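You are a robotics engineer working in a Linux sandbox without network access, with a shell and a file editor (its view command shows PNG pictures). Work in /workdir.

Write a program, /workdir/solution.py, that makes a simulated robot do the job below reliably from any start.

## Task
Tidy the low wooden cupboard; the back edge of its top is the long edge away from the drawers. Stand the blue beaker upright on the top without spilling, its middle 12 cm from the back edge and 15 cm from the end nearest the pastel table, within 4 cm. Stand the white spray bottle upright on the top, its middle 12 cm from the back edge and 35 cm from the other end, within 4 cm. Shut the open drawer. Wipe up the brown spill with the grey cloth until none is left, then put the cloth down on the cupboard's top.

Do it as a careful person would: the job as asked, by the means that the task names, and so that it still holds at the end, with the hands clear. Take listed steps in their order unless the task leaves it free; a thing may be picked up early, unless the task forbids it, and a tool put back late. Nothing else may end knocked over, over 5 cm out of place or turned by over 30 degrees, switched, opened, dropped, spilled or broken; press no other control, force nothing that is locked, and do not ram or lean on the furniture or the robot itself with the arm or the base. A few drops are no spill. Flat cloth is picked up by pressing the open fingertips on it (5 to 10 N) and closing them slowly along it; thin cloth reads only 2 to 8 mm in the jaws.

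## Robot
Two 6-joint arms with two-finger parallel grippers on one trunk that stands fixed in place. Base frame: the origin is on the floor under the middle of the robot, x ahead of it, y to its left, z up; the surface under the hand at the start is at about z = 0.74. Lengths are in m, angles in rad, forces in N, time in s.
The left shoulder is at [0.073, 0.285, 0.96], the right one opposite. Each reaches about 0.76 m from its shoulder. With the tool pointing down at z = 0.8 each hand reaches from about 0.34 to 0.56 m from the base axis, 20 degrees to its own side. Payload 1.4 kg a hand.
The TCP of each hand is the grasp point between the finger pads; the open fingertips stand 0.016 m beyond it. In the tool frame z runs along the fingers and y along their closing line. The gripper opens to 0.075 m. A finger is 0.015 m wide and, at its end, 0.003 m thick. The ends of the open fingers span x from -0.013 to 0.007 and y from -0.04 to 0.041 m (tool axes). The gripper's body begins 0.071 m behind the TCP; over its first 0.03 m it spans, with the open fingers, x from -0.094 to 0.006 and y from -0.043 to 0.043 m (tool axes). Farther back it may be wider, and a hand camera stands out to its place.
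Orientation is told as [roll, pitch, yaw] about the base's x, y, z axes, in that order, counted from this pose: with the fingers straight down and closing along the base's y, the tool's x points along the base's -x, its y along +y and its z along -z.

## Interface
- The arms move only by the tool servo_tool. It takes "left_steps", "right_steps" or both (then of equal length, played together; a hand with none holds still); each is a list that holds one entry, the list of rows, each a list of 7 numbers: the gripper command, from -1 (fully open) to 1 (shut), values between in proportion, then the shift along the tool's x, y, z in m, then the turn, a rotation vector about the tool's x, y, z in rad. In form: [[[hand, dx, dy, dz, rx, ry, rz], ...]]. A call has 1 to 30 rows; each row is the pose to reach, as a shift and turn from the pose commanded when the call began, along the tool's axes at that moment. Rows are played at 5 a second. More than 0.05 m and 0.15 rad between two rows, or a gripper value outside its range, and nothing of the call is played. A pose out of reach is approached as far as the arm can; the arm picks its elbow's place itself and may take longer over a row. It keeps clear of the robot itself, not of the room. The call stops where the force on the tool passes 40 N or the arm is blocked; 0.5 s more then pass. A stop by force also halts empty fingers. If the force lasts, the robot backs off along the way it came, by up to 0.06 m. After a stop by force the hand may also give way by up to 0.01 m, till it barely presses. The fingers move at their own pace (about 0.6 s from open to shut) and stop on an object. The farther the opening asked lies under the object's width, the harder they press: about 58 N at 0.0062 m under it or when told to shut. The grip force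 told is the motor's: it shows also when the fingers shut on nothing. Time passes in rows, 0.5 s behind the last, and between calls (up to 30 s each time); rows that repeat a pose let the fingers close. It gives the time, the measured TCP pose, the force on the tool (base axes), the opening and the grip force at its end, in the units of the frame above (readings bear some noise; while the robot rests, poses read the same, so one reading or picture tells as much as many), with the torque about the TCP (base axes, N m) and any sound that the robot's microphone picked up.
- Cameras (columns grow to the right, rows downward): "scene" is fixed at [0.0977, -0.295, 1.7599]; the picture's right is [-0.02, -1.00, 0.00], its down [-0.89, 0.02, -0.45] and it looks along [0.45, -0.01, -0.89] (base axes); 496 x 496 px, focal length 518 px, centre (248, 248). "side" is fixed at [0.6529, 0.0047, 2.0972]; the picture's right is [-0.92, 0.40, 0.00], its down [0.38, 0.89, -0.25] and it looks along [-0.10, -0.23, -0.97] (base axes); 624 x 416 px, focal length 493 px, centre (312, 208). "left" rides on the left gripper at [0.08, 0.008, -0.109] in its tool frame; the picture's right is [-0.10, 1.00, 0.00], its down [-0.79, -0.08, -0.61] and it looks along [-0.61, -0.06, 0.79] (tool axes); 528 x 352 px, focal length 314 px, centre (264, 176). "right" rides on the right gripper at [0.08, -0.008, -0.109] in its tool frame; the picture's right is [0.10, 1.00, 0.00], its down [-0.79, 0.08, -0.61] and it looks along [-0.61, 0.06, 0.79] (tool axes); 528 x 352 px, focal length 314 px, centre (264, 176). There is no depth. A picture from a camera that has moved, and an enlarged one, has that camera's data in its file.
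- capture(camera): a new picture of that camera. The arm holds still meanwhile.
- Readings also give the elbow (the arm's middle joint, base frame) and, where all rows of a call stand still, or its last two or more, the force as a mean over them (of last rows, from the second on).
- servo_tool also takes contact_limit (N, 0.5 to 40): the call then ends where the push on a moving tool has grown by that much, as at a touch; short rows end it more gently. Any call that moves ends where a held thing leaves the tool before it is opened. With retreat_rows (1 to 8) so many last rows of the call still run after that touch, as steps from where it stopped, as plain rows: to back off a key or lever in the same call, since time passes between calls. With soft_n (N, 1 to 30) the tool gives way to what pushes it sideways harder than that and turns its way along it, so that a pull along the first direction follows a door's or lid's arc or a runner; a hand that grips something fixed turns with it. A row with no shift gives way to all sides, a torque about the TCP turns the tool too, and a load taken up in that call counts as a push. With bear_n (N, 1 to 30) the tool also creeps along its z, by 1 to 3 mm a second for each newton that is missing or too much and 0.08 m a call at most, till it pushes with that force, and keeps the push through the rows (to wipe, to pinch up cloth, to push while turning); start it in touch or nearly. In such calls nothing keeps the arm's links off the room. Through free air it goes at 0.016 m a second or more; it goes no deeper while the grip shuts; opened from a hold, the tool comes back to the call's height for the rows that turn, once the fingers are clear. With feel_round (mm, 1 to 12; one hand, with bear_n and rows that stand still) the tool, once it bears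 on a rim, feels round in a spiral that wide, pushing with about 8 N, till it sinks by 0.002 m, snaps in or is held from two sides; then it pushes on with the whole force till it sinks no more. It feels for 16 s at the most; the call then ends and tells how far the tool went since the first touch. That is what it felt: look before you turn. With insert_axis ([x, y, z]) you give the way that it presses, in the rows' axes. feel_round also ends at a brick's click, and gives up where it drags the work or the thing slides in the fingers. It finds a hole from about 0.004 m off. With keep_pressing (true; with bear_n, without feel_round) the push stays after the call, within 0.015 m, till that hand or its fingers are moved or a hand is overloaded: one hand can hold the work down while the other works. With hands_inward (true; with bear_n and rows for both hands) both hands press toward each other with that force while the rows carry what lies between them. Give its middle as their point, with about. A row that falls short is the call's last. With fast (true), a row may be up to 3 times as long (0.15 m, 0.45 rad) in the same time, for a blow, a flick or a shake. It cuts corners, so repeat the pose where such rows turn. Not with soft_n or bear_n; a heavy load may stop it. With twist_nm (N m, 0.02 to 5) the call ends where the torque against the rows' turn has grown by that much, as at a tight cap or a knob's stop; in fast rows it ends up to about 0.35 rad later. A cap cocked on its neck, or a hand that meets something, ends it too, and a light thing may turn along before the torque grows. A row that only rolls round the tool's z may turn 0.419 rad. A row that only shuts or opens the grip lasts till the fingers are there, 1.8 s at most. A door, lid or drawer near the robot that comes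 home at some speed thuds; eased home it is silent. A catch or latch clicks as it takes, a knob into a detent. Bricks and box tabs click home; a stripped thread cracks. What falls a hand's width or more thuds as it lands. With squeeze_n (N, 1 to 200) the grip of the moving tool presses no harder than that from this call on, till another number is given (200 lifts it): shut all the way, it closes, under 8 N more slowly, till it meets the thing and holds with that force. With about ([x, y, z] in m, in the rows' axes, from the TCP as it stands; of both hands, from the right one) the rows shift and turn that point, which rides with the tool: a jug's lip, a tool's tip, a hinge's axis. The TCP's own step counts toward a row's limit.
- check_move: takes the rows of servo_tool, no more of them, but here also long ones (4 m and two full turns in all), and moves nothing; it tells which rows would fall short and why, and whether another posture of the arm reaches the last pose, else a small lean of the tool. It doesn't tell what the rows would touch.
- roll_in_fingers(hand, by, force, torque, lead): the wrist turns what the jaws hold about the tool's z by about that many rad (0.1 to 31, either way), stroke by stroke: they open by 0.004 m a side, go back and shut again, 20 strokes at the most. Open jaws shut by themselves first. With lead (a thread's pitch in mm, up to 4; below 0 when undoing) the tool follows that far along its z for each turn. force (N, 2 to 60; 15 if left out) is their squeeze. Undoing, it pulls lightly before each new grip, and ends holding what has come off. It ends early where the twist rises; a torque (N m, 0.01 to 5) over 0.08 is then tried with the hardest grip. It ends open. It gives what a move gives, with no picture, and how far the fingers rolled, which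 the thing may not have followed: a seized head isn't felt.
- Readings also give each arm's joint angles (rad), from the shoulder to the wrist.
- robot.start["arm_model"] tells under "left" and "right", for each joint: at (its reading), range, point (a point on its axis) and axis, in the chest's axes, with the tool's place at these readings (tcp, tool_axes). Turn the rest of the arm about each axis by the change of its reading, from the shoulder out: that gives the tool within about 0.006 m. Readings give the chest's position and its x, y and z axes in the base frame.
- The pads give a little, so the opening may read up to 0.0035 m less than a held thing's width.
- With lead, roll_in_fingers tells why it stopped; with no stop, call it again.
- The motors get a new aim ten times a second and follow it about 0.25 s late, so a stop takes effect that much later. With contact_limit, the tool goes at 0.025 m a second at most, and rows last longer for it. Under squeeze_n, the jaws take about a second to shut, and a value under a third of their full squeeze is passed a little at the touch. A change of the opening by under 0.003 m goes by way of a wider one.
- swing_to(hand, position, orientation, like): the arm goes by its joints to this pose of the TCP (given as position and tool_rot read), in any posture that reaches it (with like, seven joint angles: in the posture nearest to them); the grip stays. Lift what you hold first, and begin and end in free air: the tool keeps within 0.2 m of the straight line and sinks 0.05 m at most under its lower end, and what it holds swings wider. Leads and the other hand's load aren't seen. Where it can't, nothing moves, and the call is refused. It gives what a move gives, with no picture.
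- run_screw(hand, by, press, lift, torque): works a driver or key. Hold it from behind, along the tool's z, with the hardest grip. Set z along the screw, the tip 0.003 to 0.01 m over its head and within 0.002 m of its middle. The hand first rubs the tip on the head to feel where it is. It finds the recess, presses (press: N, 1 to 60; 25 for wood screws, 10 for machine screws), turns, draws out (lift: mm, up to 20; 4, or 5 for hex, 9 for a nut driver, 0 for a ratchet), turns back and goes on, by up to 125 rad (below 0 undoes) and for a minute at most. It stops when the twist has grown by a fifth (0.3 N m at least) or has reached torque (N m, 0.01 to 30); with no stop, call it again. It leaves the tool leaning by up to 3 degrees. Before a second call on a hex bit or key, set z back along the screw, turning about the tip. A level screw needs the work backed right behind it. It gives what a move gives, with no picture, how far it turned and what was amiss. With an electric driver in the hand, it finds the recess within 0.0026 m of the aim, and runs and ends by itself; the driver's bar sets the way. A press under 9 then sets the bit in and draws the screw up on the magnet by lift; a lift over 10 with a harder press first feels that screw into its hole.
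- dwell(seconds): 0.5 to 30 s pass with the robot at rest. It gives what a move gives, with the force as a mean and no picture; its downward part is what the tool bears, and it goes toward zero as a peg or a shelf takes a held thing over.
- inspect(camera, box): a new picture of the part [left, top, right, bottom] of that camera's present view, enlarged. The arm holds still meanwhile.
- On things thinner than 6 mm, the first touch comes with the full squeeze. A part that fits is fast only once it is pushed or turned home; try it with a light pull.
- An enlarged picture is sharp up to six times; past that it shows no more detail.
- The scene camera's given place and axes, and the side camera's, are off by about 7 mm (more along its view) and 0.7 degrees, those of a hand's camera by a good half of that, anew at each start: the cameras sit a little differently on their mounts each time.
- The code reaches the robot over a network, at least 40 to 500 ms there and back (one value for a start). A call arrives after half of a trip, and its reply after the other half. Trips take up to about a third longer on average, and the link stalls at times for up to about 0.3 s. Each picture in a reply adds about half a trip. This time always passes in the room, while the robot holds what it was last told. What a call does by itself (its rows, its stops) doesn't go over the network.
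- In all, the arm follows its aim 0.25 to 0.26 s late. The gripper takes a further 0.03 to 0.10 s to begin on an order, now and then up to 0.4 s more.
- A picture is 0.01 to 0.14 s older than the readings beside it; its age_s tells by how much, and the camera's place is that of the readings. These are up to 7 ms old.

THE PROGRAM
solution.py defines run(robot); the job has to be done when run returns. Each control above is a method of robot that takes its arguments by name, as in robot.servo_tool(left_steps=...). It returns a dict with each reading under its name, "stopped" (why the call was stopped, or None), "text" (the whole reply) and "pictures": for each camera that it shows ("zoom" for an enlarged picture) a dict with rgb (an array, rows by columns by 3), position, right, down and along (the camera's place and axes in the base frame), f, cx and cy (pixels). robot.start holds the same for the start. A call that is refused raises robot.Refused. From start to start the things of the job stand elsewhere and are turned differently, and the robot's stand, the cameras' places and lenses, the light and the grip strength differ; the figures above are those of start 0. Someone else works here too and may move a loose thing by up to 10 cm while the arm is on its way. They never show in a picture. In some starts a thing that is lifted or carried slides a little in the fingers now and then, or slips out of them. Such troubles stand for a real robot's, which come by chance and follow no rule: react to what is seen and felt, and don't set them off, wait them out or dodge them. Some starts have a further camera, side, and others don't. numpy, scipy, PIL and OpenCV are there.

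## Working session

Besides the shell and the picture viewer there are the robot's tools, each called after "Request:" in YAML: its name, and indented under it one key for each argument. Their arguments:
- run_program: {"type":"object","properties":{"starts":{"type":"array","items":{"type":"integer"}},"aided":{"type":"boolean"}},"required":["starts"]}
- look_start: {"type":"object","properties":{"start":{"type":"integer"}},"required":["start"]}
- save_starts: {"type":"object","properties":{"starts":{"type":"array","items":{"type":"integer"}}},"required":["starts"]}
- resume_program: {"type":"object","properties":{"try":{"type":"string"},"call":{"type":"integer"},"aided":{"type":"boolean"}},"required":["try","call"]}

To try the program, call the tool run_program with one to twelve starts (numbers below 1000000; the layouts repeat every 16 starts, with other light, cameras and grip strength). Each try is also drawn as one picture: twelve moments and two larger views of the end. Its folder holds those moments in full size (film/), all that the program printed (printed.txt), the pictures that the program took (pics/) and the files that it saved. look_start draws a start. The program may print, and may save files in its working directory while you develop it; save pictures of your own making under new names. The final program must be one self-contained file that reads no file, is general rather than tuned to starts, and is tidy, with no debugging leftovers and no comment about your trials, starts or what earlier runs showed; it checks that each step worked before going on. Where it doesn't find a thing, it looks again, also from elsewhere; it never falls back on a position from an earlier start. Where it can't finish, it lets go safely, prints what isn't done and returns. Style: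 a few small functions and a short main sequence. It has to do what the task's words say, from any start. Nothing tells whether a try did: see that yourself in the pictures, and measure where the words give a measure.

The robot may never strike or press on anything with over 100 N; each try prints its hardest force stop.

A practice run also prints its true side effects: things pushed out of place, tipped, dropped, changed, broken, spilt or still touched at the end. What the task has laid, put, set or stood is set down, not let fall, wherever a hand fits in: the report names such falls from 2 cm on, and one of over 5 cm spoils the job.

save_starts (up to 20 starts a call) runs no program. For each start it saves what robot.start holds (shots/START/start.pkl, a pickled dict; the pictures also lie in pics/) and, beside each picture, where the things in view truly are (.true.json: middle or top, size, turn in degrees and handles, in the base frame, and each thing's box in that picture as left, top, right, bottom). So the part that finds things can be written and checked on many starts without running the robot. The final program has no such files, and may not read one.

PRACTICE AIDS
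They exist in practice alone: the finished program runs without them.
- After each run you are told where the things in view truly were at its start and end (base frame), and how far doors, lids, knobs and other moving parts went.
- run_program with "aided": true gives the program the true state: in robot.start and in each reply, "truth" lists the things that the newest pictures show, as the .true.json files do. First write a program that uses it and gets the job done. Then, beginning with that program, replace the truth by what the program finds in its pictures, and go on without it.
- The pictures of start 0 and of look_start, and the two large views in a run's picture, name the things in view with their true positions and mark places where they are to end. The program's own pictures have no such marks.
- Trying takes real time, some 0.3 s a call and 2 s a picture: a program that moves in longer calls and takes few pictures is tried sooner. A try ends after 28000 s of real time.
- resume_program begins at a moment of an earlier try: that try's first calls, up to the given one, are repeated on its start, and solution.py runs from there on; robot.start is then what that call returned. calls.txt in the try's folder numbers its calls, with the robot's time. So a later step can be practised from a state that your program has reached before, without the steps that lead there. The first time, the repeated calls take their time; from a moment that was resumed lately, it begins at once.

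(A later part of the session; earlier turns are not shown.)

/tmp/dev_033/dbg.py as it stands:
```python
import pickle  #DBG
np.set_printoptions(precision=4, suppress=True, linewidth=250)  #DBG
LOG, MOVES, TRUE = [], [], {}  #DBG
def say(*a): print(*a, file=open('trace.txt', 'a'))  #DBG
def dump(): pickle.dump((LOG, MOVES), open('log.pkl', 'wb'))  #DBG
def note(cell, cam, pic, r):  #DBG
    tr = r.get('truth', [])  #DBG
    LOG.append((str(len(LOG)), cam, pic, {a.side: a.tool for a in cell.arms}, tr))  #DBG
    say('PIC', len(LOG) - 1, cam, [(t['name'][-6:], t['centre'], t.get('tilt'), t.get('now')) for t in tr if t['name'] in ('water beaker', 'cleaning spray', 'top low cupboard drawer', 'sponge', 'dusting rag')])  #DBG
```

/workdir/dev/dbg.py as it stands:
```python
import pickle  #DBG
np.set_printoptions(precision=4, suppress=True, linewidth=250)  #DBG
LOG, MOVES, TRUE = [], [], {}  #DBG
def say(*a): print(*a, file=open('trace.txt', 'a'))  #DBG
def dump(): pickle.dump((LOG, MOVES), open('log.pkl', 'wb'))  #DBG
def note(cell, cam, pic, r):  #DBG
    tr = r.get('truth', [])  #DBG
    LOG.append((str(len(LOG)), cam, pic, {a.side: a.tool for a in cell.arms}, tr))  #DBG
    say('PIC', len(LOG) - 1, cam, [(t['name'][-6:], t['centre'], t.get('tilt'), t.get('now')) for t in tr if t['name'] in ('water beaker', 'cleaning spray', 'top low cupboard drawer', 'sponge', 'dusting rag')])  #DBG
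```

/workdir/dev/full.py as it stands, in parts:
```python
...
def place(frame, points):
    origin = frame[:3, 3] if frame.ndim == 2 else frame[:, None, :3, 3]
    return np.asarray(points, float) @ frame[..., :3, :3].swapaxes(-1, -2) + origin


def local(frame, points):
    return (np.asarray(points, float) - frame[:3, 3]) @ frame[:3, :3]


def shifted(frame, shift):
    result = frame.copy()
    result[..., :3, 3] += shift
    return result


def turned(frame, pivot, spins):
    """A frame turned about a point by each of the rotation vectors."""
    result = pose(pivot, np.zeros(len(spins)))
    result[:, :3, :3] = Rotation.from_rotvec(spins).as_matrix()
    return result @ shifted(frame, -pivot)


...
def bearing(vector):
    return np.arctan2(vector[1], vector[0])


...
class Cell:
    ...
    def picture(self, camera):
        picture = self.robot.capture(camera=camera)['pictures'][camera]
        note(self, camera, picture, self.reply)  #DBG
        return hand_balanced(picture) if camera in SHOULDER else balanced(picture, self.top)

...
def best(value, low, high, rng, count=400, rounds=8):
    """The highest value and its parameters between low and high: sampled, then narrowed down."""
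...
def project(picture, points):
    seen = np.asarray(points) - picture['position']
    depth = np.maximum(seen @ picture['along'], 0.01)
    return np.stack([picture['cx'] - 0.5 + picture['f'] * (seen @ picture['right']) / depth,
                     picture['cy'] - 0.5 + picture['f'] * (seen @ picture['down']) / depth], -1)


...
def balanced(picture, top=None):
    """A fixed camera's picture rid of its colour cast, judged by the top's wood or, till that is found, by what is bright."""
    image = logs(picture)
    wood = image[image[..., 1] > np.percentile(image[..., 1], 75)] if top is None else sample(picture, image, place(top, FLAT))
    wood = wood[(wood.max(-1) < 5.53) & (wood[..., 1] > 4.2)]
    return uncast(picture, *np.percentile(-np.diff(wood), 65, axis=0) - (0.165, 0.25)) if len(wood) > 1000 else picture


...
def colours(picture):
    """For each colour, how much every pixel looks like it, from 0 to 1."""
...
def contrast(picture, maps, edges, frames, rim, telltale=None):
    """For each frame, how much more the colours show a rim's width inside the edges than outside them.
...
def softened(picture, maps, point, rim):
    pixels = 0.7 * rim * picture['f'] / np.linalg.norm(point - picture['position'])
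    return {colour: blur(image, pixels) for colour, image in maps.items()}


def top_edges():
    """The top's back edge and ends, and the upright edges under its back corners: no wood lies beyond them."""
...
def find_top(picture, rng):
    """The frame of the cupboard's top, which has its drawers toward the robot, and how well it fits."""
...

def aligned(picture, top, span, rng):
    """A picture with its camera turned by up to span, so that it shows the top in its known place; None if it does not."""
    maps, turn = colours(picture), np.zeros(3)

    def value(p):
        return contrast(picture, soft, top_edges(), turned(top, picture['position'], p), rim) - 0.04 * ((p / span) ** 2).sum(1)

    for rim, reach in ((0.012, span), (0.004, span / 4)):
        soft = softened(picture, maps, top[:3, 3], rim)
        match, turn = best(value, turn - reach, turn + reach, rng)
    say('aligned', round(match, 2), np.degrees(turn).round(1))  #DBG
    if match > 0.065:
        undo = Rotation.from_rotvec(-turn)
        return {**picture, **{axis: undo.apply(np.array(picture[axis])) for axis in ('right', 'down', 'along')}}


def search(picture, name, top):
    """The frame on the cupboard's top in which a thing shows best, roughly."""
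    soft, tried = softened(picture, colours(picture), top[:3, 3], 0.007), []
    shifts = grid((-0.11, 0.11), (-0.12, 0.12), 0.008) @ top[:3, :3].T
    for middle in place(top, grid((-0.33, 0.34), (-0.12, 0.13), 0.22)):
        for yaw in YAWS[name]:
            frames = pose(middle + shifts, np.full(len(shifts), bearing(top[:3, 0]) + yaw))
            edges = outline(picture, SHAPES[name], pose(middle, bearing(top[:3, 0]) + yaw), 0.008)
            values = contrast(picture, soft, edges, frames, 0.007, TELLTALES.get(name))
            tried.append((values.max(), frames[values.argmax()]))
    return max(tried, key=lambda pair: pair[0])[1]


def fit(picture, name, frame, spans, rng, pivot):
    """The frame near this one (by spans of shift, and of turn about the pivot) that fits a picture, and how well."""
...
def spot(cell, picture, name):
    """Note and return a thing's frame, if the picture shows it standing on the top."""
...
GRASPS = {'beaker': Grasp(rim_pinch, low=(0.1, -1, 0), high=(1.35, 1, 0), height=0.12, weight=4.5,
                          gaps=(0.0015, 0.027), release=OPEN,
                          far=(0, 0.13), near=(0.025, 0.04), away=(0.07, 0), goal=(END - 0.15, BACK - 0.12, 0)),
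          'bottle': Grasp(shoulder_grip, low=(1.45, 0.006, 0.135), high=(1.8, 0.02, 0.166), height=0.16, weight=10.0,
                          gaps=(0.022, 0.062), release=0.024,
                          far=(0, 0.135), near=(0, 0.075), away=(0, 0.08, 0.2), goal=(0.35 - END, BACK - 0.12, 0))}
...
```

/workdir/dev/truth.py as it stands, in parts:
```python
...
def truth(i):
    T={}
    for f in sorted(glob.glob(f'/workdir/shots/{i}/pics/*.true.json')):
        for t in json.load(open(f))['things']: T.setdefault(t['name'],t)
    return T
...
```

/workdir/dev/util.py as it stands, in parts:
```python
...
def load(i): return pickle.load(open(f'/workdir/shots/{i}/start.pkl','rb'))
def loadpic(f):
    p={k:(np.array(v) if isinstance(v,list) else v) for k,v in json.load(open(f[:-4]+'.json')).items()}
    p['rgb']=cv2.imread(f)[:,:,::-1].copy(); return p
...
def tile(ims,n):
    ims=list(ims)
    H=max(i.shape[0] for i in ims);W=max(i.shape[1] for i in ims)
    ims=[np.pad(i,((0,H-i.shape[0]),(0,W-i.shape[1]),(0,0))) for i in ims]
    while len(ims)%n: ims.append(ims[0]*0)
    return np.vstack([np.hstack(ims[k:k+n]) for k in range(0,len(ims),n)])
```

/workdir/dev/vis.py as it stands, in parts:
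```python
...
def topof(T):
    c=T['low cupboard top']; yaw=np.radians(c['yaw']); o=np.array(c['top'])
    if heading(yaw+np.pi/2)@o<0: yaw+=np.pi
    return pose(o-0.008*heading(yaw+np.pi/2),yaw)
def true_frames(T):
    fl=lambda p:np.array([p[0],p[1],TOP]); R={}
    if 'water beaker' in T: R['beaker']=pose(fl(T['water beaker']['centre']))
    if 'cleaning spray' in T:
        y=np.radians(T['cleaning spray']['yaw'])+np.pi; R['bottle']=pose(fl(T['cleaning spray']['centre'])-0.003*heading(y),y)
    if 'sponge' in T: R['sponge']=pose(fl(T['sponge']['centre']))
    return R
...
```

```bash
cd /workdir/dev; export OMP_NUM_THREADS=1; ls ../runs/057_start415/pics | grep png | tr '\n' ' '; head -50 ../runs/057_start415/calls.txt | cut -c1-200; cat t_err.py vis.py truth.py
```

```text
000_left.png 000_right.png 000_scene.png 000_side.png 005_scene.png 006_scene.png 007_scene.png 010_scene.png 011_right.png 017_scene.png 018_right.png 031_scene.png 032_scene.png 033_scene.png 036_scene.png 037_right.png 042_scene.png 043_right.png 062_scene.png 063_scene.png 064_scene.png 098_scene.png 099_scene.png 100_scene.png 101_scene.png 102_scene.png 104_scene.png 169_zoom.png 170_scene.png 171_scene.png 172_scene.png 1 10.2 s servo_tool
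2 15.8 s servo_tool
3 16.2 s capture
4 24.0 s capture
5 25.5 s capture
6 38.2 s servo_tool
7 38.7 s capture
8 40.4 s capture
9 44.9 s servo_tool
10 46.7 s servo_tool
11 47.8 s servo_tool
12 49.0 s servo_tool
13 49.5 s capture
14 51.1 s capture
15 55.5 s servo_tool
16 57.6 s servo_tool
17 58.8 s servo_tool
18 60.4 s servo_tool
19 67.5 s servo_tool
20 68.6 s servo_tool
21 70.2 s servo_tool
22 72.4 s servo_tool
23 75.5 s servo_tool
24 75.9 s capture
25 77.5 s capture
26 82.3 s capture
27 96.6 s servo_tool
28 97.1 s capture
29 102.0 s capture
30 106.9 s servo_tool
31 108.7 s servo_tool
32 109.9 s servo_tool
33 110.3 s capture
34 114.9 s capture
35 119.7 s servo_tool
36 120.9 s servo_tool
37 122.1 s servo_tool
38 123.2 s servo_tool
39 125.6 s servo_tool
40 126.8 s servo_tool
41 127.9 s servo_tool
42 129.3 s servo_tool
43 136.3 s servo_tool
44 137.5 s servo_tool
45 138.9 s servo_tool
46 141.2 s servo_tool
47 149.4 s servo_tool
48 153.0 s servo_tool
49 153.4 s capture
50 158.2 s capture
import glob,re,sys
out=[]
for r in sys.argv[1:]:
  for f in glob.glob(f'/workdir/runs/{r}*/trace.txt'):
    if '052_start218' in f: continue
    step=''
    for l in open(f):
        if l.startswith('STEP'): step=l[5:22].strip()
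        m=re.match(r'\s+[lr] (\d+) t (\S+) .*err \[(.*?)\]',l)
        if m and m[1]!='30' and 'stopped' not in l:
            e=sum(float(x)**2 for x in m[3].split())**.5
            out.append((round(e),f[14:28],step,m[1],m[2]))
        if 'out of reach' in l: print(f[14:28],step,l[4:18],l[l.index('as the arm can')+14:][:150].strip())
for o in sorted(out)[-6:]: print(o)
import sys,time,pickle
for f in ('p1_model.py','p2_arm.py','p3_see.py'): exec(open('/workdir/dev/'+f).read())
exec(open('/workdir/dev/dbg.py').read()); say=lambda *a:None
from util import load,tile,rect
from truth import truth
np.set_printoptions(precision=3,suppress=True,linewidth=200)
def topof(T):
    c=T['low cupboard top']; yaw=np.radians(c['yaw']); o=np.array(c['top'])
    if heading(yaw+np.pi/2)@o<0: yaw+=np.pi
    return pose(o-0.008*heading(yaw+np.pi/2),yaw)
def true_frames(T):
    fl=lambda p:np.array([p[0],p[1],TOP]); R={}
    if 'water beaker' in T: R['beaker']=pose(fl(T['water beaker']['centre']))
    if 'cleaning spray' in T:
        y=np.radians(T['cleaning spray']['yaw'])+np.pi; R['bottle']=pose(fl(T['cleaning spray']['centre'])-0.003*heading(y),y)
    if 'sponge' in T: R['sponge']=pose(fl(T['sponge']['centre']))
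    return R
def overlay(p,name,F,k=1):
    im=cv2.resize(np.ascontiguousarray(p['rgb'][:,:,::-1]),None,fx=k,fy=k,interpolation=cv2.INTER_CUBIC)
    q=dict(p,rgb=im,f=p['f']*k,cx=p['cx']*k,cy=p['cy']*k)
    for c,pairs in outline(q,SHAPES[name],F,0.002).items():
        for x,y in project(q,place(F,pairs[:,0])): cv2.circle(im,(int(x+.5),int(y+.5)),0,(0,255,0) if c!='orange' else (255,255,0),2)
    return im
import json,glob,pickle,numpy as np
def truth(i):
    T={}
    for f in sorted(glob.glob(f'/workdir/shots/{i}/pics/*.true.json')):
        for t in json.load(open(f))['things']: T.setdefault(t['name'],t)
    return T
def frame(T):
    c=T['low cupboard top']; a=np.array(T['top low cupboard drawer']['axis']); a/=np.linalg.norm(a)
    yaw=np.radians(c['yaw']); u=np.array([np.cos(yaw),np.sin(yaw),0])
    v=np.cross([0,0,1],u)
    if v@a>0: v=-v;u=-u   # v points to back, u to the right
    return np.array(c['top']),u,v
if __name__=='__main__':
  np.set_printoptions(precision=3,suppress=True,linewidth=200)
  for i in range(16):
    T=truth(i); s=pickle.load(open(f'/workdir/shots/{i}/start.pkl','rb'))
    o,u,v=frame(T)
    L=lambda p:np.array([(np.array(p)-o)@u,(np.array(p)-o)@v,p[2]])
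    print('==',i,'top',o,T['low cupboard top']['size'],T['low cupboard top']['yaw'],'robot in cup',L([0,0,0]),'chest',s['chest position'], 'cams',list(s['pictures']))
    print('   hands',s['left_position'],s['left_tool_rot'],s['right_position'],s['right_tool_rot'], 'Lsh',L([.06,.3,0]),'Rsh',L([.06,-.3,0]))
    for n,t in T.items():
        if n in('water beaker','cleaning spray'): print('  ',n,t['centre'],L(t['centre']),t['size'],t['yaw'])
        elif 'drawer' in n: print('  ',n,t['centre'],t['handles'],L(t['handles'][0]),t['now'])
        elif n in('dusting rag','sponge'): print('  ',n,t['centre'],L(t['centre']))
        elif 'cupboard' not in n: print('  ',n,t)
```

View /workdir/runs/057_start415/film.png

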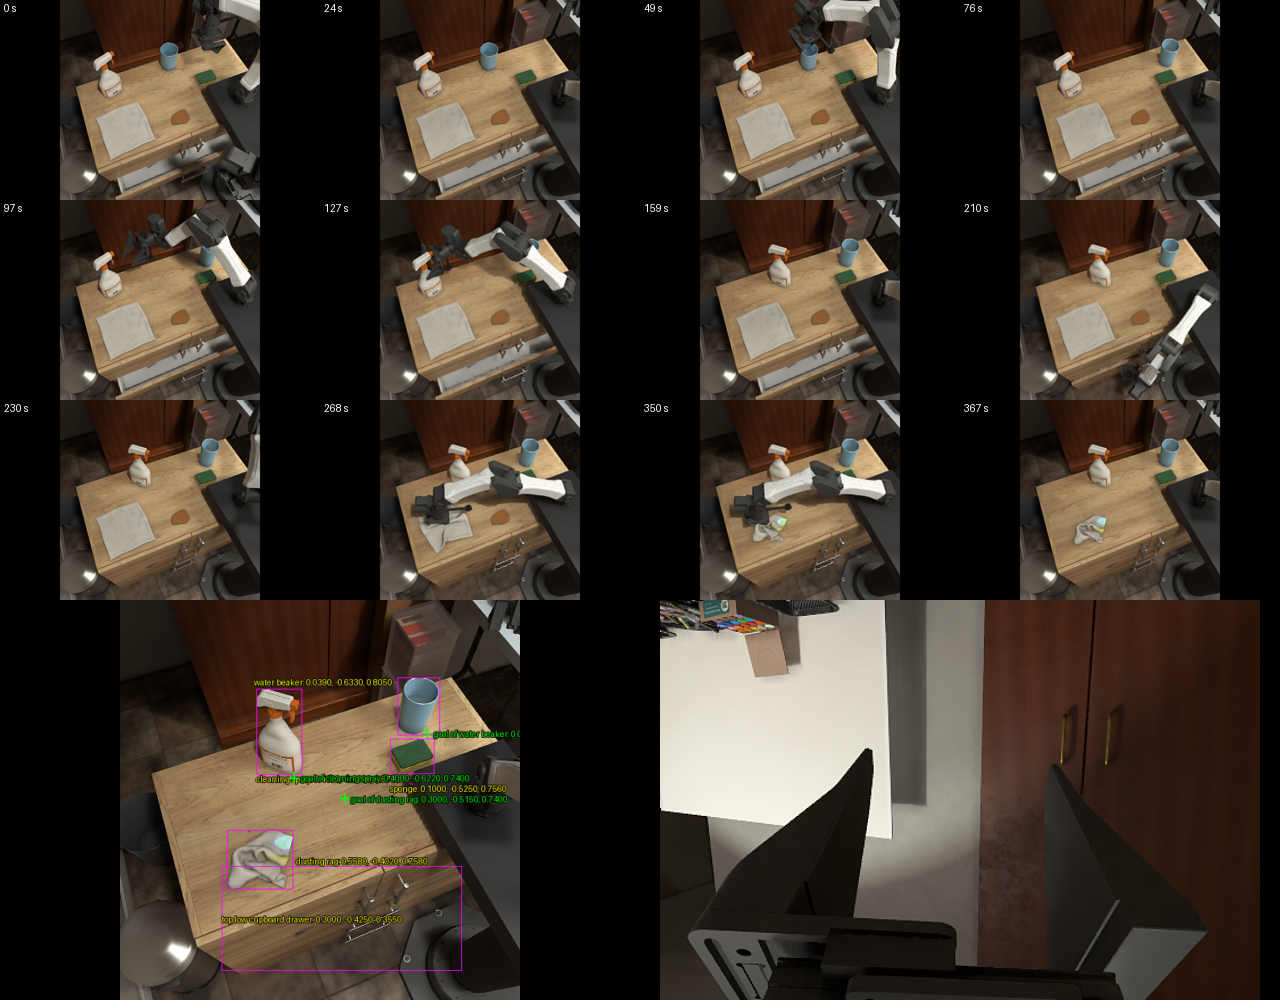

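```bash
cd /workdir/dev; export OMP_NUM_THREADS=1; cat > t_415.py <<'EOF'
import sys,glob
exec(open('full.py').read()); exec(open('dbg.py').read())
from util import loadpic,tile
say=lambda *a:None
rng=np.random.default_rng(0)
run=sys.argv[1]
sc=sorted(glob.glob(f'/workdir/runs/{run}/pics/*scene.png'))
class C: pass
ims=[]
for f in (sc[0],sc[1],sc[-1]):
    p=loadpic(f); top,m=find_top(balanced(p),rng)
    c=C(); c.top=top; c.rng=rng; c.things={}
    q=balanced(loadpic(sc[-1]),top)
    print(f[-14:],p['position'],top[:3,3],np.degrees(bearing(top[:3,0])),m,[(spot(c,q,n)[:2,3],local(top,c.things[n][:3,3])[:2]-GRASPS[n].goal[:2]) for n in GRASPS])
    k=2; im=cv2.resize(p['rgb'][:,:,::-1],None,fx=k,fy=k,interpolation=cv2.INTER_CUBIC)
    for x,y in (project(p,place(top,top_edges()['wood'][:,0]))+0.5)*k: cv2.circle(im,(int(x),int(y)),1,(0,255,0),-1)
    ims.append(im)
cv2.imwrite('v.png',tile(ims[1:],2))
EOF
python t_415.py 057_start415
```

```text
/000_scene.png [ 0.5599 -0.0298  1.7029] [ 0.2972 -0.5449  0.74  ] -179.1878279603114 0.35099558159708977 [(array([ 0.0173, -0.6731]), array([-0.0184,  0.0091])), (array([ 0.4132, -0.6699]), array([-0.0142,  0.0116]))]
/005_scene.png [ 0.5599 -0.0298  1.7029] [ 0.2974 -0.5453  0.74  ] -179.10291382711122 0.38401280164718626 [(array([ 0.0174, -0.6731]), array([-0.0181,  0.0084])), (array([ 0.4132, -0.6699]), array([-0.0139,  0.0115]))]
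/172_scene.png [ 0.5599 -0.0298  1.7029] [ 0.2975 -0.5449  0.74  ] -179.19853956725083 0.398553034812212 [(array([ 0.0174, -0.673 ]), array([-0.0181,  0.0092])), (array([ 0.4132, -0.6699]), array([-0.0139,  0.0117]))]
```

View /workdir/dev/v.png

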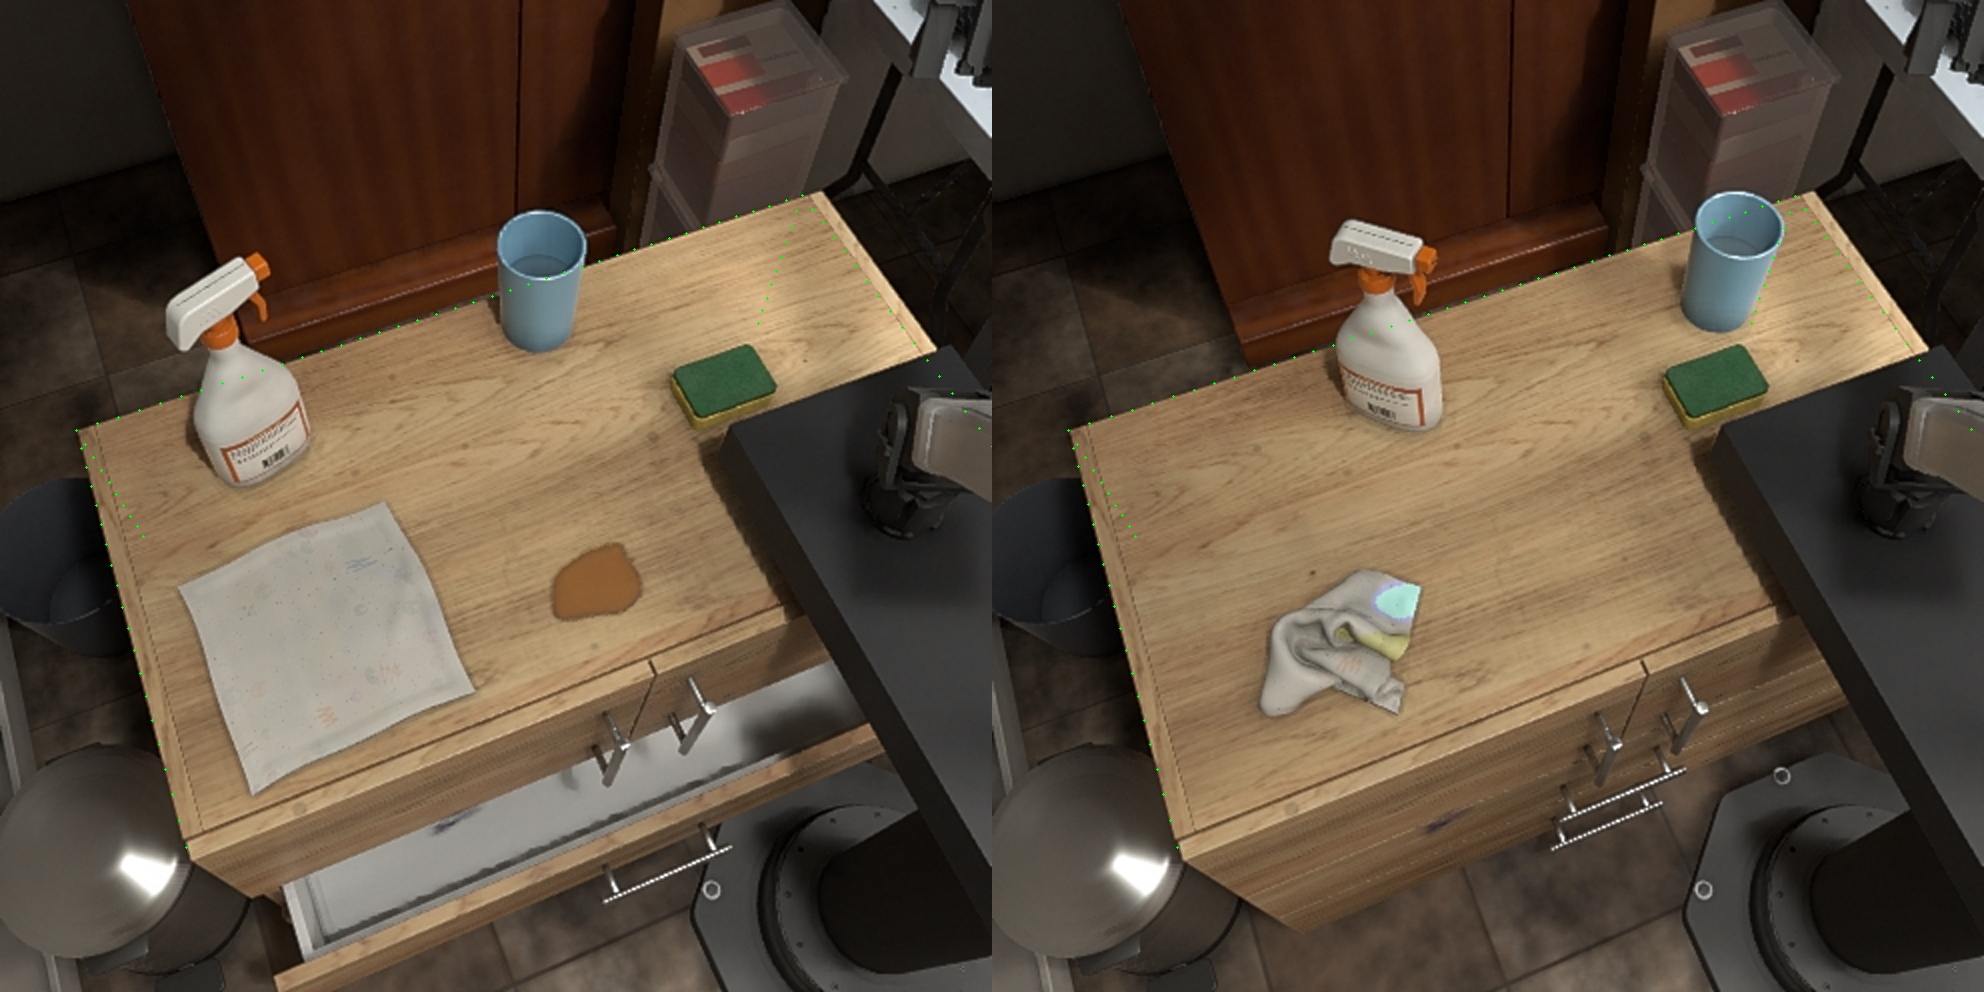

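```bash
cd /workdir/dev; export OMP_NUM_THREADS=1; ls ../runs/057_start415 ../runs/057_start415/film; cat ../runs/057_start415/pics/005_scene.json; echo; cat ../runs/057_start415/pics/169_zoom.json; echo; ls ../runs/057_start415/pics | head -12; cat > t_scale.py <<'EOF'
import sys,glob,time
exec(open('full.py').read()); exec(open('dbg.py').read())
from util import loadpic,tile
from truth import truth
src=open('vis.py').read(); exec(src[src.index('np.set_print'):])
say=lambda *a:None
rng=np.random.default_rng(0)
runs={}
for f in sorted(glob.glob('/workdir/runs/0[3-9]*_start*')):
    sc=sorted(glob.glob(f+'/pics/*scene.png'))
    if len(sc)>15: runs[int(f.split('start')[1])]=sc
print(len(runs))
class C: pass
D={}
for i,sc in sorted(runs.items(),key=lambda kv:(kv[0]%16,kv[0])):
    p=loadpic(sc[1]); top,m=find_top(balanced(p),rng)
    c=C(); c.top=top; c.rng=rng; c.things={}
    q=balanced(p,top); T=truth(i%16); tt=topof(T); tf=true_frames(T)
    for n in GRASPS: spot(c,q,n)
    D[i]=(sc,top,dict(c.things))
    print(i,i%16,round(m,2),[(1000*(local(top,c.things[n][:3,3])-local(tt,tf[n][:3,3]))[:2]).round() for n in c.things],[(1000*(c.things[n]-tf[n])[:2,3]).round() for n in c.things],flush=True)
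pickle.dump(D,open('scale.pkl','wb'))
EOF
time python t_scale.py
```

```text
../runs/057_start415:
calls.txt
film
film.png
pics
printed.txt
solution.py

../runs/057_start415/film:
00_0s.png
01_24s.png
02_49s.png
03_76s.png
04_97s.png
05_127s.png
06_159s.png
07_210s.png
08_230s.png
09_268s.png
10_350s.png
11_367s.png
{"position": [0.5599, -0.0298, 1.7029], "right": [-0.9293, 0.3693, 0.0], "down": [0.3222, 0.8106, -0.489], "along": [-0.1806, -0.4544, -0.8723], "f": 530.4, "cx": 248.0, "cy": 248.0, "age_s": 0.022}
{"position": [0.5599, -0.0298, 1.7029], "right": [-0.9293, 0.3693, 0.0], "down": [0.3222, 0.8106, -0.489], "along": [-0.1806, -0.4544, -0.8723], "f": 1654.7, "cx": 99.8, "cy": 124.8, "age_s": 0.042}
000_left.json
000_left.png
000_right.json
000_right.png
000_scene.json
000_scene.png
000_side.json
000_side.png
005_scene.json
005_scene.png
006_scene.json
006_scene.png
54
144 0 0.41 [array([1., 6.]), array([-3.,  2.])] [array([ 11., -10.]), array([ 6., -1.])]
160 0 0.42 [array([1., 3.]), array([ 1., -1.])] [array([12., -2.]), array([5., 4.])]
208 0 0.37 [array([11.,  5.]), array([3., 3.])] [array([1., 5.]), array([ 3., 14.])]
224 0 0.4 [array([2., 6.]), array([-5.,  1.])] [array([ -2., -18.]), array([-7., -5.])]
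416 0 0.41 [array([4., 5.]), array([13.,  2.])] [array([ 3., 10.]), array([-2.,  4.])]
305 1 0.43 [array([-4.,  3.]), array([-8., -1.])] [array([14., 11.]), array([ 7., 10.])]
417 1 0.49 [array([-2.,  5.]), array([2., 0.])] [array([13., -4.]), array([15., -7.])]
306 2 0.43 [array([-3.,  1.]), array([-8.,  2.])] [array([ -7., -12.]), array([-6., -6.])]
322 2 0.44 [array([-1.,  4.]), array([3., 1.])] [array([-5., 14.]), array([-5.,  9.])]
418 2 0.59 [array([0., 1.]), array([ 4., -4.])] [array([ 4., -2.]), array([ 0., -4.])]
67 3 0.46 [array([2., 1.]), array([-1.,  1.])] [array([-4., -7.]), array([-3., -1.])]
163 3 0.48 [array([-10.,   2.]), array([-1., -1.])] [array([8., 2.]), array([-1., -0.])]
211 3 0.43 [array([1., 5.]), array([6., 1.])] [array([-4., 11.]), array([-8.,  8.])]
227 3 0.6 [array([2., 0.]), array([2., 0.])] [array([20.,  1.]), array([19.,  2.])]
307 3 0.56 [array([-0.,  4.]), array([3., 1.])] [array([-0., -1.]), array([-2., -4.])]
323 3 0.33 [array([-2.,  1.]), array([-5., -1.])] [array([14., -3.]), array([16.,  1.])]
419 3 0.45 [array([-1.,  6.]), array([3., 4.])] [array([-6., 14.]), array([-9., 12.])]
2035 3 0.34 [array([-8., -1.]), array([-17.,   1.])] [array([ 13., -22.]), array([ 22., -20.])]
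308 4 0.37 [array([3., 2.]), array([ 3., -1.])] [array([19., -8.]), array([18., -7.])]
420 4 0.42 [array([-0.,  5.]), array([5., 1.])] [array([10.,  8.]), array([5., 5.])]
309 5 0.38 [array([-3.,  2.]), array([ 1., -0.])] [array([23.,  7.]), array([19.,  8.])]
421 5 0.46 [array([3., 3.]), array([5., 1.])] [array([24.,  4.]), array([21.,  3.])]
2037 5 0.25 [array([-0.,  9.]), array([-7., -7.])] [array([-19.,   5.]), array([-12.,  20.])]
310 6 0.33 [array([-5.,  3.]), array([2., 2.])] [array([-5., 12.]), array([-11.,  12.])]
7 7 0.49 [array([1., 4.]), array([-2.,  1.])] [array([-1., -5.]), array([-5., -6.])]
23 7 0.52 [array([3., 5.]), array([6., 3.])] [array([-16.,   7.]), array([-17.,   3.])]
311 7 0.48 [array([3., 4.]), array([-4., -3.])] [array([18.,  9.]), array([11., 13.])]
999 7 0.46 [array([11.,  3.]), array([ 6., -4.])] [array([-8., 46.]), array([-15.,  47.])]
1047 7 0.44 [array([-6.,  3.]), array([-17.,   3.])] [array([ -9., -10.]), array([-20.,  -6.])]
1063 7 0.4 [array([4., 3.]), array([-1.,  1.])] [array([-19.,   7.]), array([-27.,   7.])]
2023 7 0.44 [array([-0.,  3.]), array([ 6., -3.])] [array([5., 6.]), array([ 7., -1.])]
312 8 0.45 [array([-0.,  4.]), array([0., 1.])] [array([2., 0.]), array([-2.,  3.])]
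169 9 0.46 [array([8., 2.]), array([7., 1.])] [array([-12.,   7.]), array([-18.,   3.])]
185 9 0.59 [array([-2.,  4.]), array([8., 2.])] [array([ -1., -16.]), array([  3., -26.])]
313 9 0.41 [array([-1.,  2.]), array([ 4., -2.])] [array([17., -2.]), array([25., -1.])]
2009 9 0.38 [array([-3.,  4.]), array([-11.,   3.])] [array([-1., -1.]), array([-8.,  3.])]
10 10 0.36 [array([2., 0.]), array([ 8., -2.])] [array([ 4., 18.]), array([-4., 16.])]
26 10 0.49 [array([0., 3.]), array([4., 2.])] [array([0., 9.]), array([-4.,  8.])]
138 10 0.4 [array([-5.,  3.]), array([-9., -0.])] [array([ -2., -29.]), array([ -2., -23.])]
170 10 0.45 [array([1., 5.]), array([3., 3.])] [array([-11.,  18.]), array([-16.,  20.])]
186 10 0.42 [array([-3.,  4.]), array([-2.,  4.])] [array([-22.,   0.]), array([-22.,  -1.])]
202 10 0.39 [array([-6.,  3.]), array([-5.,  0.])] [array([ 8., -7.]), array([ 6., -6.])]
218 10 0.44 [array([-1.,  4.]), array([1., 4.])] [array([-16.,   6.]), array([-17.,   4.])]
234 10 0.46 [array([-1.,  5.]), array([0., 4.])] [array([-15.,  -2.]), array([-17.,  -2.])]
250 10 0.39 [array([1., 5.]), array([3., 4.])] [array([ 6., 10.]), array([ 5., 10.])]
410 10 0.38 [array([4., 2.]), array([ 0., -1.])] [array([ 13., -18.]), array([ 10., -12.])]
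411 11 0.43 [array([-2.,  4.]), array([-3.,  3.])] [array([-5., -2.]), array([-5., -1.])]
412 12 0.39 [array([-1.,  5.]), array([3., 2.])] [array([ 8., 13.]), array([ 1., 14.])]
173 13 0.42 [array([-0.,  1.]), array([1., 0.])] [array([  9., -18.]), array([  7., -17.])]
413 13 0.29 [array([-5.,  6.]), array([0., 2.])] [array([19., 18.]), array([14., 22.])]
190 14 0.38 [array([-2.,  2.]), array([-0., -0.])] [array([-8.,  6.]), array([-10.,  11.])]
414 14 0.37 [array([1., 2.]), array([ 1., -2.])] [array([ -3., -12.]), array([ -3., -13.])]
191 15 0.32 [array([-8.,  2.]), array([-14.,  -1.])] [array([ 12., -20.]), array([ 17., -18.])]
415 15 0.38 [array([14.,  2.]), array([ 3., -5.])] [array([-14., -41.]), array([ -4., -29.])]
real	5m13.334s
user	4m8.004s
sys	0m4.080s
```

```bash
cd /workdir/dev; export OMP_NUM_THREADS=1; cp ../solution.py final_057.py; for f in p1_model p2_arm p3_see p4_look p5_steps; do cp $f.py old9_$f.py; done; python - <<'EOF'
from ed import sub
s=open('p3_see.py').read()
a=s.index('def aligned('); b=s.index('def search(')
s=s[:a]+'''def mounting(picture, top, span, rng):
    """A camera's place and axes, slid along its view and turned by up to span, that show the top as it is known to be."""
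    maps, found, spans = colours(picture), np.zeros(4), np.array([span, span, span, 0.06])

    def value(p):
        frames = shifted(turned(top, picture['position'], p[:, :3]), -p[:, 3:] * picture['along'])
        return contrast(picture, soft, top_edges(), frames, rim) - 0.04 * ((p / spans) ** 2).sum(1)

    for rim, reach in ((0.012, spans), (0.004, spans / 4)):
        soft = softened(picture, maps, top[:3, 3], rim)
        match, found = best(value, found - reach, found + reach, rng)
    say('aligned', round(match, 2), np.degrees(found[:3]).round(1), found[3].round(3))  #DBG
    undo = Rotation.from_rotvec(-found[:3])
    axes = {axis: undo.apply(np.array(picture[axis])) for axis in ('right', 'down', 'along')}
    return {**axes, 'position': picture['position'] + found[3] * axes['along']} if match > 0.065 else {}


'''+s[b:]
open('p3_see.py','w').write(s)
EOF
cat p1_model.py p2_arm.py p3_see.py p4_look.py p5_steps.py > full.py
cat > t_scale2.py <<'EOF'
import sys,glob,time
exec(open('full.py').read()); exec(open('dbg.py').read())
from util import loadpic,tile
from truth import truth
src=open('vis.py').read(); exec(src[src.index('np.set_print'):])
S=[]
say=lambda *a:S.append(a) if a[0]=='aligned' else None
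rng=np.random.default_rng(0)
class C: pass
E=[]
for i,(sc,top,th) in pickle.load(open('scale.pkl','rb')).items():
    q=balanced(loadpic(sc[1]),top); q={**q,**mounting(q,top,0.025,rng)}
    T=truth(i%16); tt=topof(T); tf=true_frames(T); e=[]
    for n in th:
        f,_=fit(q,n,th[n],(0.025,0.025,0,0,0,0.3),rng,th[n][:3,3])
        e.append([1000*(local(top,g[:3,3])-local(tt,tf[n][:3,3]))[:2] for g in (th[n],f)]+[1000*(g-tf[n])[:2,3] for g in (th[n],f)])
    e=np.array(e); E.append(e)
    print(i,i%16,*S[-1][1:],'| rel',e[:,0].round().ravel(),'->',e[:,1].round().ravel(),flush=True)
E=np.array(E); print('mean',E.mean(0).round(1).reshape(2,-1),'sd',E.std(0).round(1).reshape(2,-1),'max',np.linalg.norm(E,axis=-1).max(0).round())
EOF
time python t_scale2.py
```

```text
144 0 0.38 [0.1 0.  0. ] 0.005 | rel [ 1.  6. -3.  2.] -> [ 1.  6. -1.  1.]
160 0 0.38 [-0.  0. -0.] -0.001 | rel [ 1.  3.  1. -1.] -> [ 0.  3.  0. -1.]
208 0 0.39 [-0.1  0.3 -0.1] 0.02 | rel [11.  5.  3.  3.] -> [2. 5. 3. 3.]
224 0 0.38 [ 0.1  0.  -0. ] 0.008 | rel [ 2.  6. -5.  1.] -> [-1.  5. -3.  0.]
416 0 0.46 [-0.3  0.1 -0.1] -0.015 | rel [ 4.  5. 13.  2.] -> [3. 5. 4. 4.]
305 1 0.45 [-0.   0.1  0.1] 0.009 | rel [-4.  3. -8. -1.] -> [-2.  3. -2. -2.]
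417 1 0.41 [-0. -0. -0.] -0.001 | rel [-2.  5.  2.  0.] -> [-2.  4.  1.  0.]
306 2 0.43 [ 0.1 -0.  -0. ] 0.008 | rel [-3.  1. -8.  2.] -> [-4.  2. -6.  0.]
322 2 0.42 [-0.  -0.1  0. ] -0.005 | rel [-1.  4.  3.  1.] -> [1. 4. 3. 1.]
418 2 0.5 [-0. -0.  0.] -0.002 | rel [ 0.  1.  4. -4.] -> [ 1.  1.  4. -4.]
67 3 0.48 [-0.   0.2 -0.1] 0.011 | rel [ 2.  1. -1.  1.] -> [-4.  1. -4. -1.]
163 3 0.53 [ 0.1 -0.3  0.1] -0.014 | rel [-10.   2.  -1.  -1.] -> [-2.  2. -0.  1.]
211 3 0.42 [-0.1 -0.  -0. ] -0.007 | rel [1. 5. 6. 1.] -> [1. 5. 3. 3.]
227 3 0.54 [0. 0. 0.] 0.005 | rel [2. 0. 2. 0.] -> [ 0.  0.  2. -1.]
307 3 0.49 [-0.1 -0.  -0. ] -0.005 | rel [-0.  4.  3.  1.] -> [-0.  3.  1.  1.]
323 3 0.34 [ 0.1 -0.1  0.1] 0.009 | rel [-2.  1. -5. -1.] -> [-0.  0.  0. -2.]
419 3 0.43 [-0.  0.  0.] -0.004 | rel [-1.  6.  3.  4.] -> [-0.  6.  2.  5.]
2035 3 0.4 [ 0.3 -0.1  0.4] 0.024 | rel [ -8.  -1. -17.   1.] -> [-2. -1. -2. -4.]
308 4 0.33 [0. 0. 0.] 0.001 | rel [ 3.  2.  3. -1.] -> [ 3.  2.  3. -1.]
420 4 0.44 [-0.1 -0.  -0. ] -0.01 | rel [-0.  5.  5.  1.] -> [2. 5. 3. 2.]
309 5 0.42 [-0.1 -0.2  0.1] -0.012 | rel [-3.  2.  1. -0.] -> [2. 2. 2. 2.]
421 5 0.47 [-0.1 -0.1  0. ] -0.009 | rel [3. 3. 5. 1.] -> [5. 3. 5. 3.]
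2037 5 0.23 [ 0.2  0.4 -0. ] 0.013 | rel [-0.  9. -7. -7.] -> [-10.   6.  -9. -11.]
310 6 0.29 [-0.  -0.1  0. ] -0.006 | rel [-5.  3.  2.  2.] -> [-3.  3.  2.  3.]
7 7 0.45 [-0.   0.   0.1] 0.004 | rel [ 1.  4. -2.  1.] -> [1. 4. 1. 1.]
23 7 0.44 [-0.  0.  0.] 0.001 | rel [3. 5. 6. 3.] -> [4. 5. 6. 3.]
311 7 0.48 [-0.1  0.  -0. ] 0.011 | rel [ 3.  4. -4. -3.] -> [ 0.  4. -2. -3.]
999 7 0.48 [-0.2 -0.1 -0. ] 0.017 | rel [11.  3.  6. -4.] -> [ 4.  3.  7. -4.]
1047 7 0.41 [ 0.2  0.5 -0. ] 0.02 | rel [ -6.   3. -17.   3.] -> [-4.  5.  4.  4.]
1063 7 0.38 [-0.1  0.2 -0.1] 0.017 | rel [ 4.  3. -1.  1.] -> [2. 5. 6. 1.]
2023 7 0.39 [-0.  -0.1  0. ] -0.008 | rel [-0.  3.  6. -3.] -> [ 0.  3.  2. -2.]
312 8 0.43 [-0.  0.  0.] 0.002 | rel [-0.  4.  0.  1.] -> [-1.  3.  1.  1.]
169 9 0.44 [ 0. -0. -0.] -0.014 | rel [8. 2. 7. 1.] -> [11.  2.  3.  1.]
185 9 0.53 [-0.  -0.1 -0.1] -0.004 | rel [-2.  4.  8.  2.] -> [-3.  3.  2.  2.]
313 9 0.38 [-0.  -0.1 -0. ] -0.006 | rel [-1.  2.  4. -2.] -> [-0.  2.  0. -1.]
2009 9 0.38 [0.1 0.2 0.1] 0.013 | rel [ -3.   4. -11.   3.] -> [-1.  3.  1.  0.]
10 10 0.4 [-0.2  0.  -0.1] -0.013 | rel [ 2.  0.  8. -2.] -> [-1.  2.  4.  1.]
26 10 0.44 [ 0. -0. -0.] -0.0 | rel [0. 3. 4. 2.] -> [0. 4. 4. 2.]
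138 10 0.44 [ 0.2 -0.1  0.1] 0.013 | rel [-5.  3. -9. -0.] -> [-2.  3. -3. -2.]
170 10 0.39 [ 0. -0.  0.] 0.002 | rel [1. 5. 3. 3.] -> [1. 5. 4. 3.]
186 10 0.37 [-0.  0.  0.] -0.0 | rel [-3.  4. -2.  4.] -> [-3.  4. -2.  4.]
202 10 0.44 [ 0.2 -0.1  0.1] 0.013 | rel [-6.  3. -5.  0.] -> [-2.  3.  2. -1.]
218 10 0.4 [-0. -0.  0.] -0.002 | rel [-1.  4.  1.  4.] -> [-1.  4.  1.  4.]
234 10 0.44 [0. 0. 0.] 0.004 | rel [-1.  5.  0.  4.] -> [-2.  5.  1.  3.]
250 10 0.42 [ 0.1  0.1 -0. ] 0.012 | rel [1. 5. 3. 4.] -> [1. 4. 4. 1.]
410 10 0.41 [-0.1  0.2 -0.2] 0.016 | rel [ 4.  2.  0. -1.] -> [-3.  1. -2. -3.]
411 11 0.41 [0.  0.  0.1] 0.005 | rel [-2.  4. -3.  3.] -> [-3.  5. -1.  3.]
412 12 0.4 [-0. -0. -0.] -0.008 | rel [-1.  5.  3.  2.] -> [-0.  5.  1.  3.]
173 13 0.4 [-0.1 -0.1 -0.1] -0.007 | rel [-0.  1.  1.  0.] -> [1. 2. 0. 1.]
413 13 0.26 [-0.1 -0.3  0.1] -0.015 | rel [-5.  6.  0.  2.] -> [4. 7. 2. 5.]
190 14 0.35 [ 0.  -0.   0.1] 0.004 | rel [-2.  2. -0. -0.] -> [-2.  2.  2. -0.]
414 14 0.32 [-0.  0.  0.] 0.001 | rel [ 1.  2.  1. -2.] -> [ 0.  2.  1. -2.]
191 15 0.39 [ 0.2 -0.3  0.2] 0.021 | rel [ -8.   2. -14.  -1.] -> [-2.  0.  1. -4.]
415 15 0.4 [ 0.2  0.4 -0.2] 0.026 | rel [14.  2.  3. -5.] -> [ 1. -0.  0. -9.]
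mean [[-0.1  3.4 -0.2  3.2  1.8  0.2  1.7  0.5]
 [-0.1  0.6  1.1  0.3 -0.4  1.5 -0.6  0.9]] sd [[ 4.4  1.8  2.9  1.7 11.6 13.8 10.6 14.1]
 [ 6.   2.4  2.8  3.1 12.3 12.8 11.1 13.2]] max [[14. 12. 47. 52.]
 [17. 14. 49. 48.]]
real	2m10.864s
user	1m39.434s
sys	0m4.228s
```

```bash
cd /workdir/dev; export OMP_NUM_THREADS=1; cat > t_scale3.py <<'EOF'
import sys,glob,time
exec(open('full.py').read()); exec(open('dbg.py').read())
from util import loadpic,tile
say=lambda *a:print(*a) if a[0]=='aligned' else None
rng=np.random.default_rng(0)
D=pickle.load(open('scale.pkl','rb')); ims=[];ws=[]
for i in map(int,sys.argv[1:]):
    sc,top,th=D[i]
    p=loadpic(sc[1]); q=balanced(p,top); q={**q,**mounting(q,top,0.025,rng)}
    k=1.35; im=cv2.resize(p['rgb'][:,:,::-1],None,fx=k,fy=k,interpolation=cv2.INTER_CUBIC)
    w=cv2.resize(np.uint8(255*colours(q)['wood'])[...,None].repeat(3,2),None,fx=k,fy=k)
    for x,y in (project(q,place(top,top_edges()['wood'][:,0]))+0.5)*k:
        cv2.circle(im,(int(x),int(y)),1,(0,255,0),-1); cv2.circle(w,(int(x),int(y)),1,(0,0,255),-1)
    ims.append(im); ws.append(w)
cv2.imwrite('v.png',tile(ims+ws,len(ims)))
EOF
python t_scale3.py 2037 169 413
```

```text
aligned 0.23 [ 0.2  0.4 -0. ] 0.012
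aligned 0.44 [ 0. -0.  0.] -0.014
aligned 0.26 [-0.1 -0.3  0.1] -0.015
```

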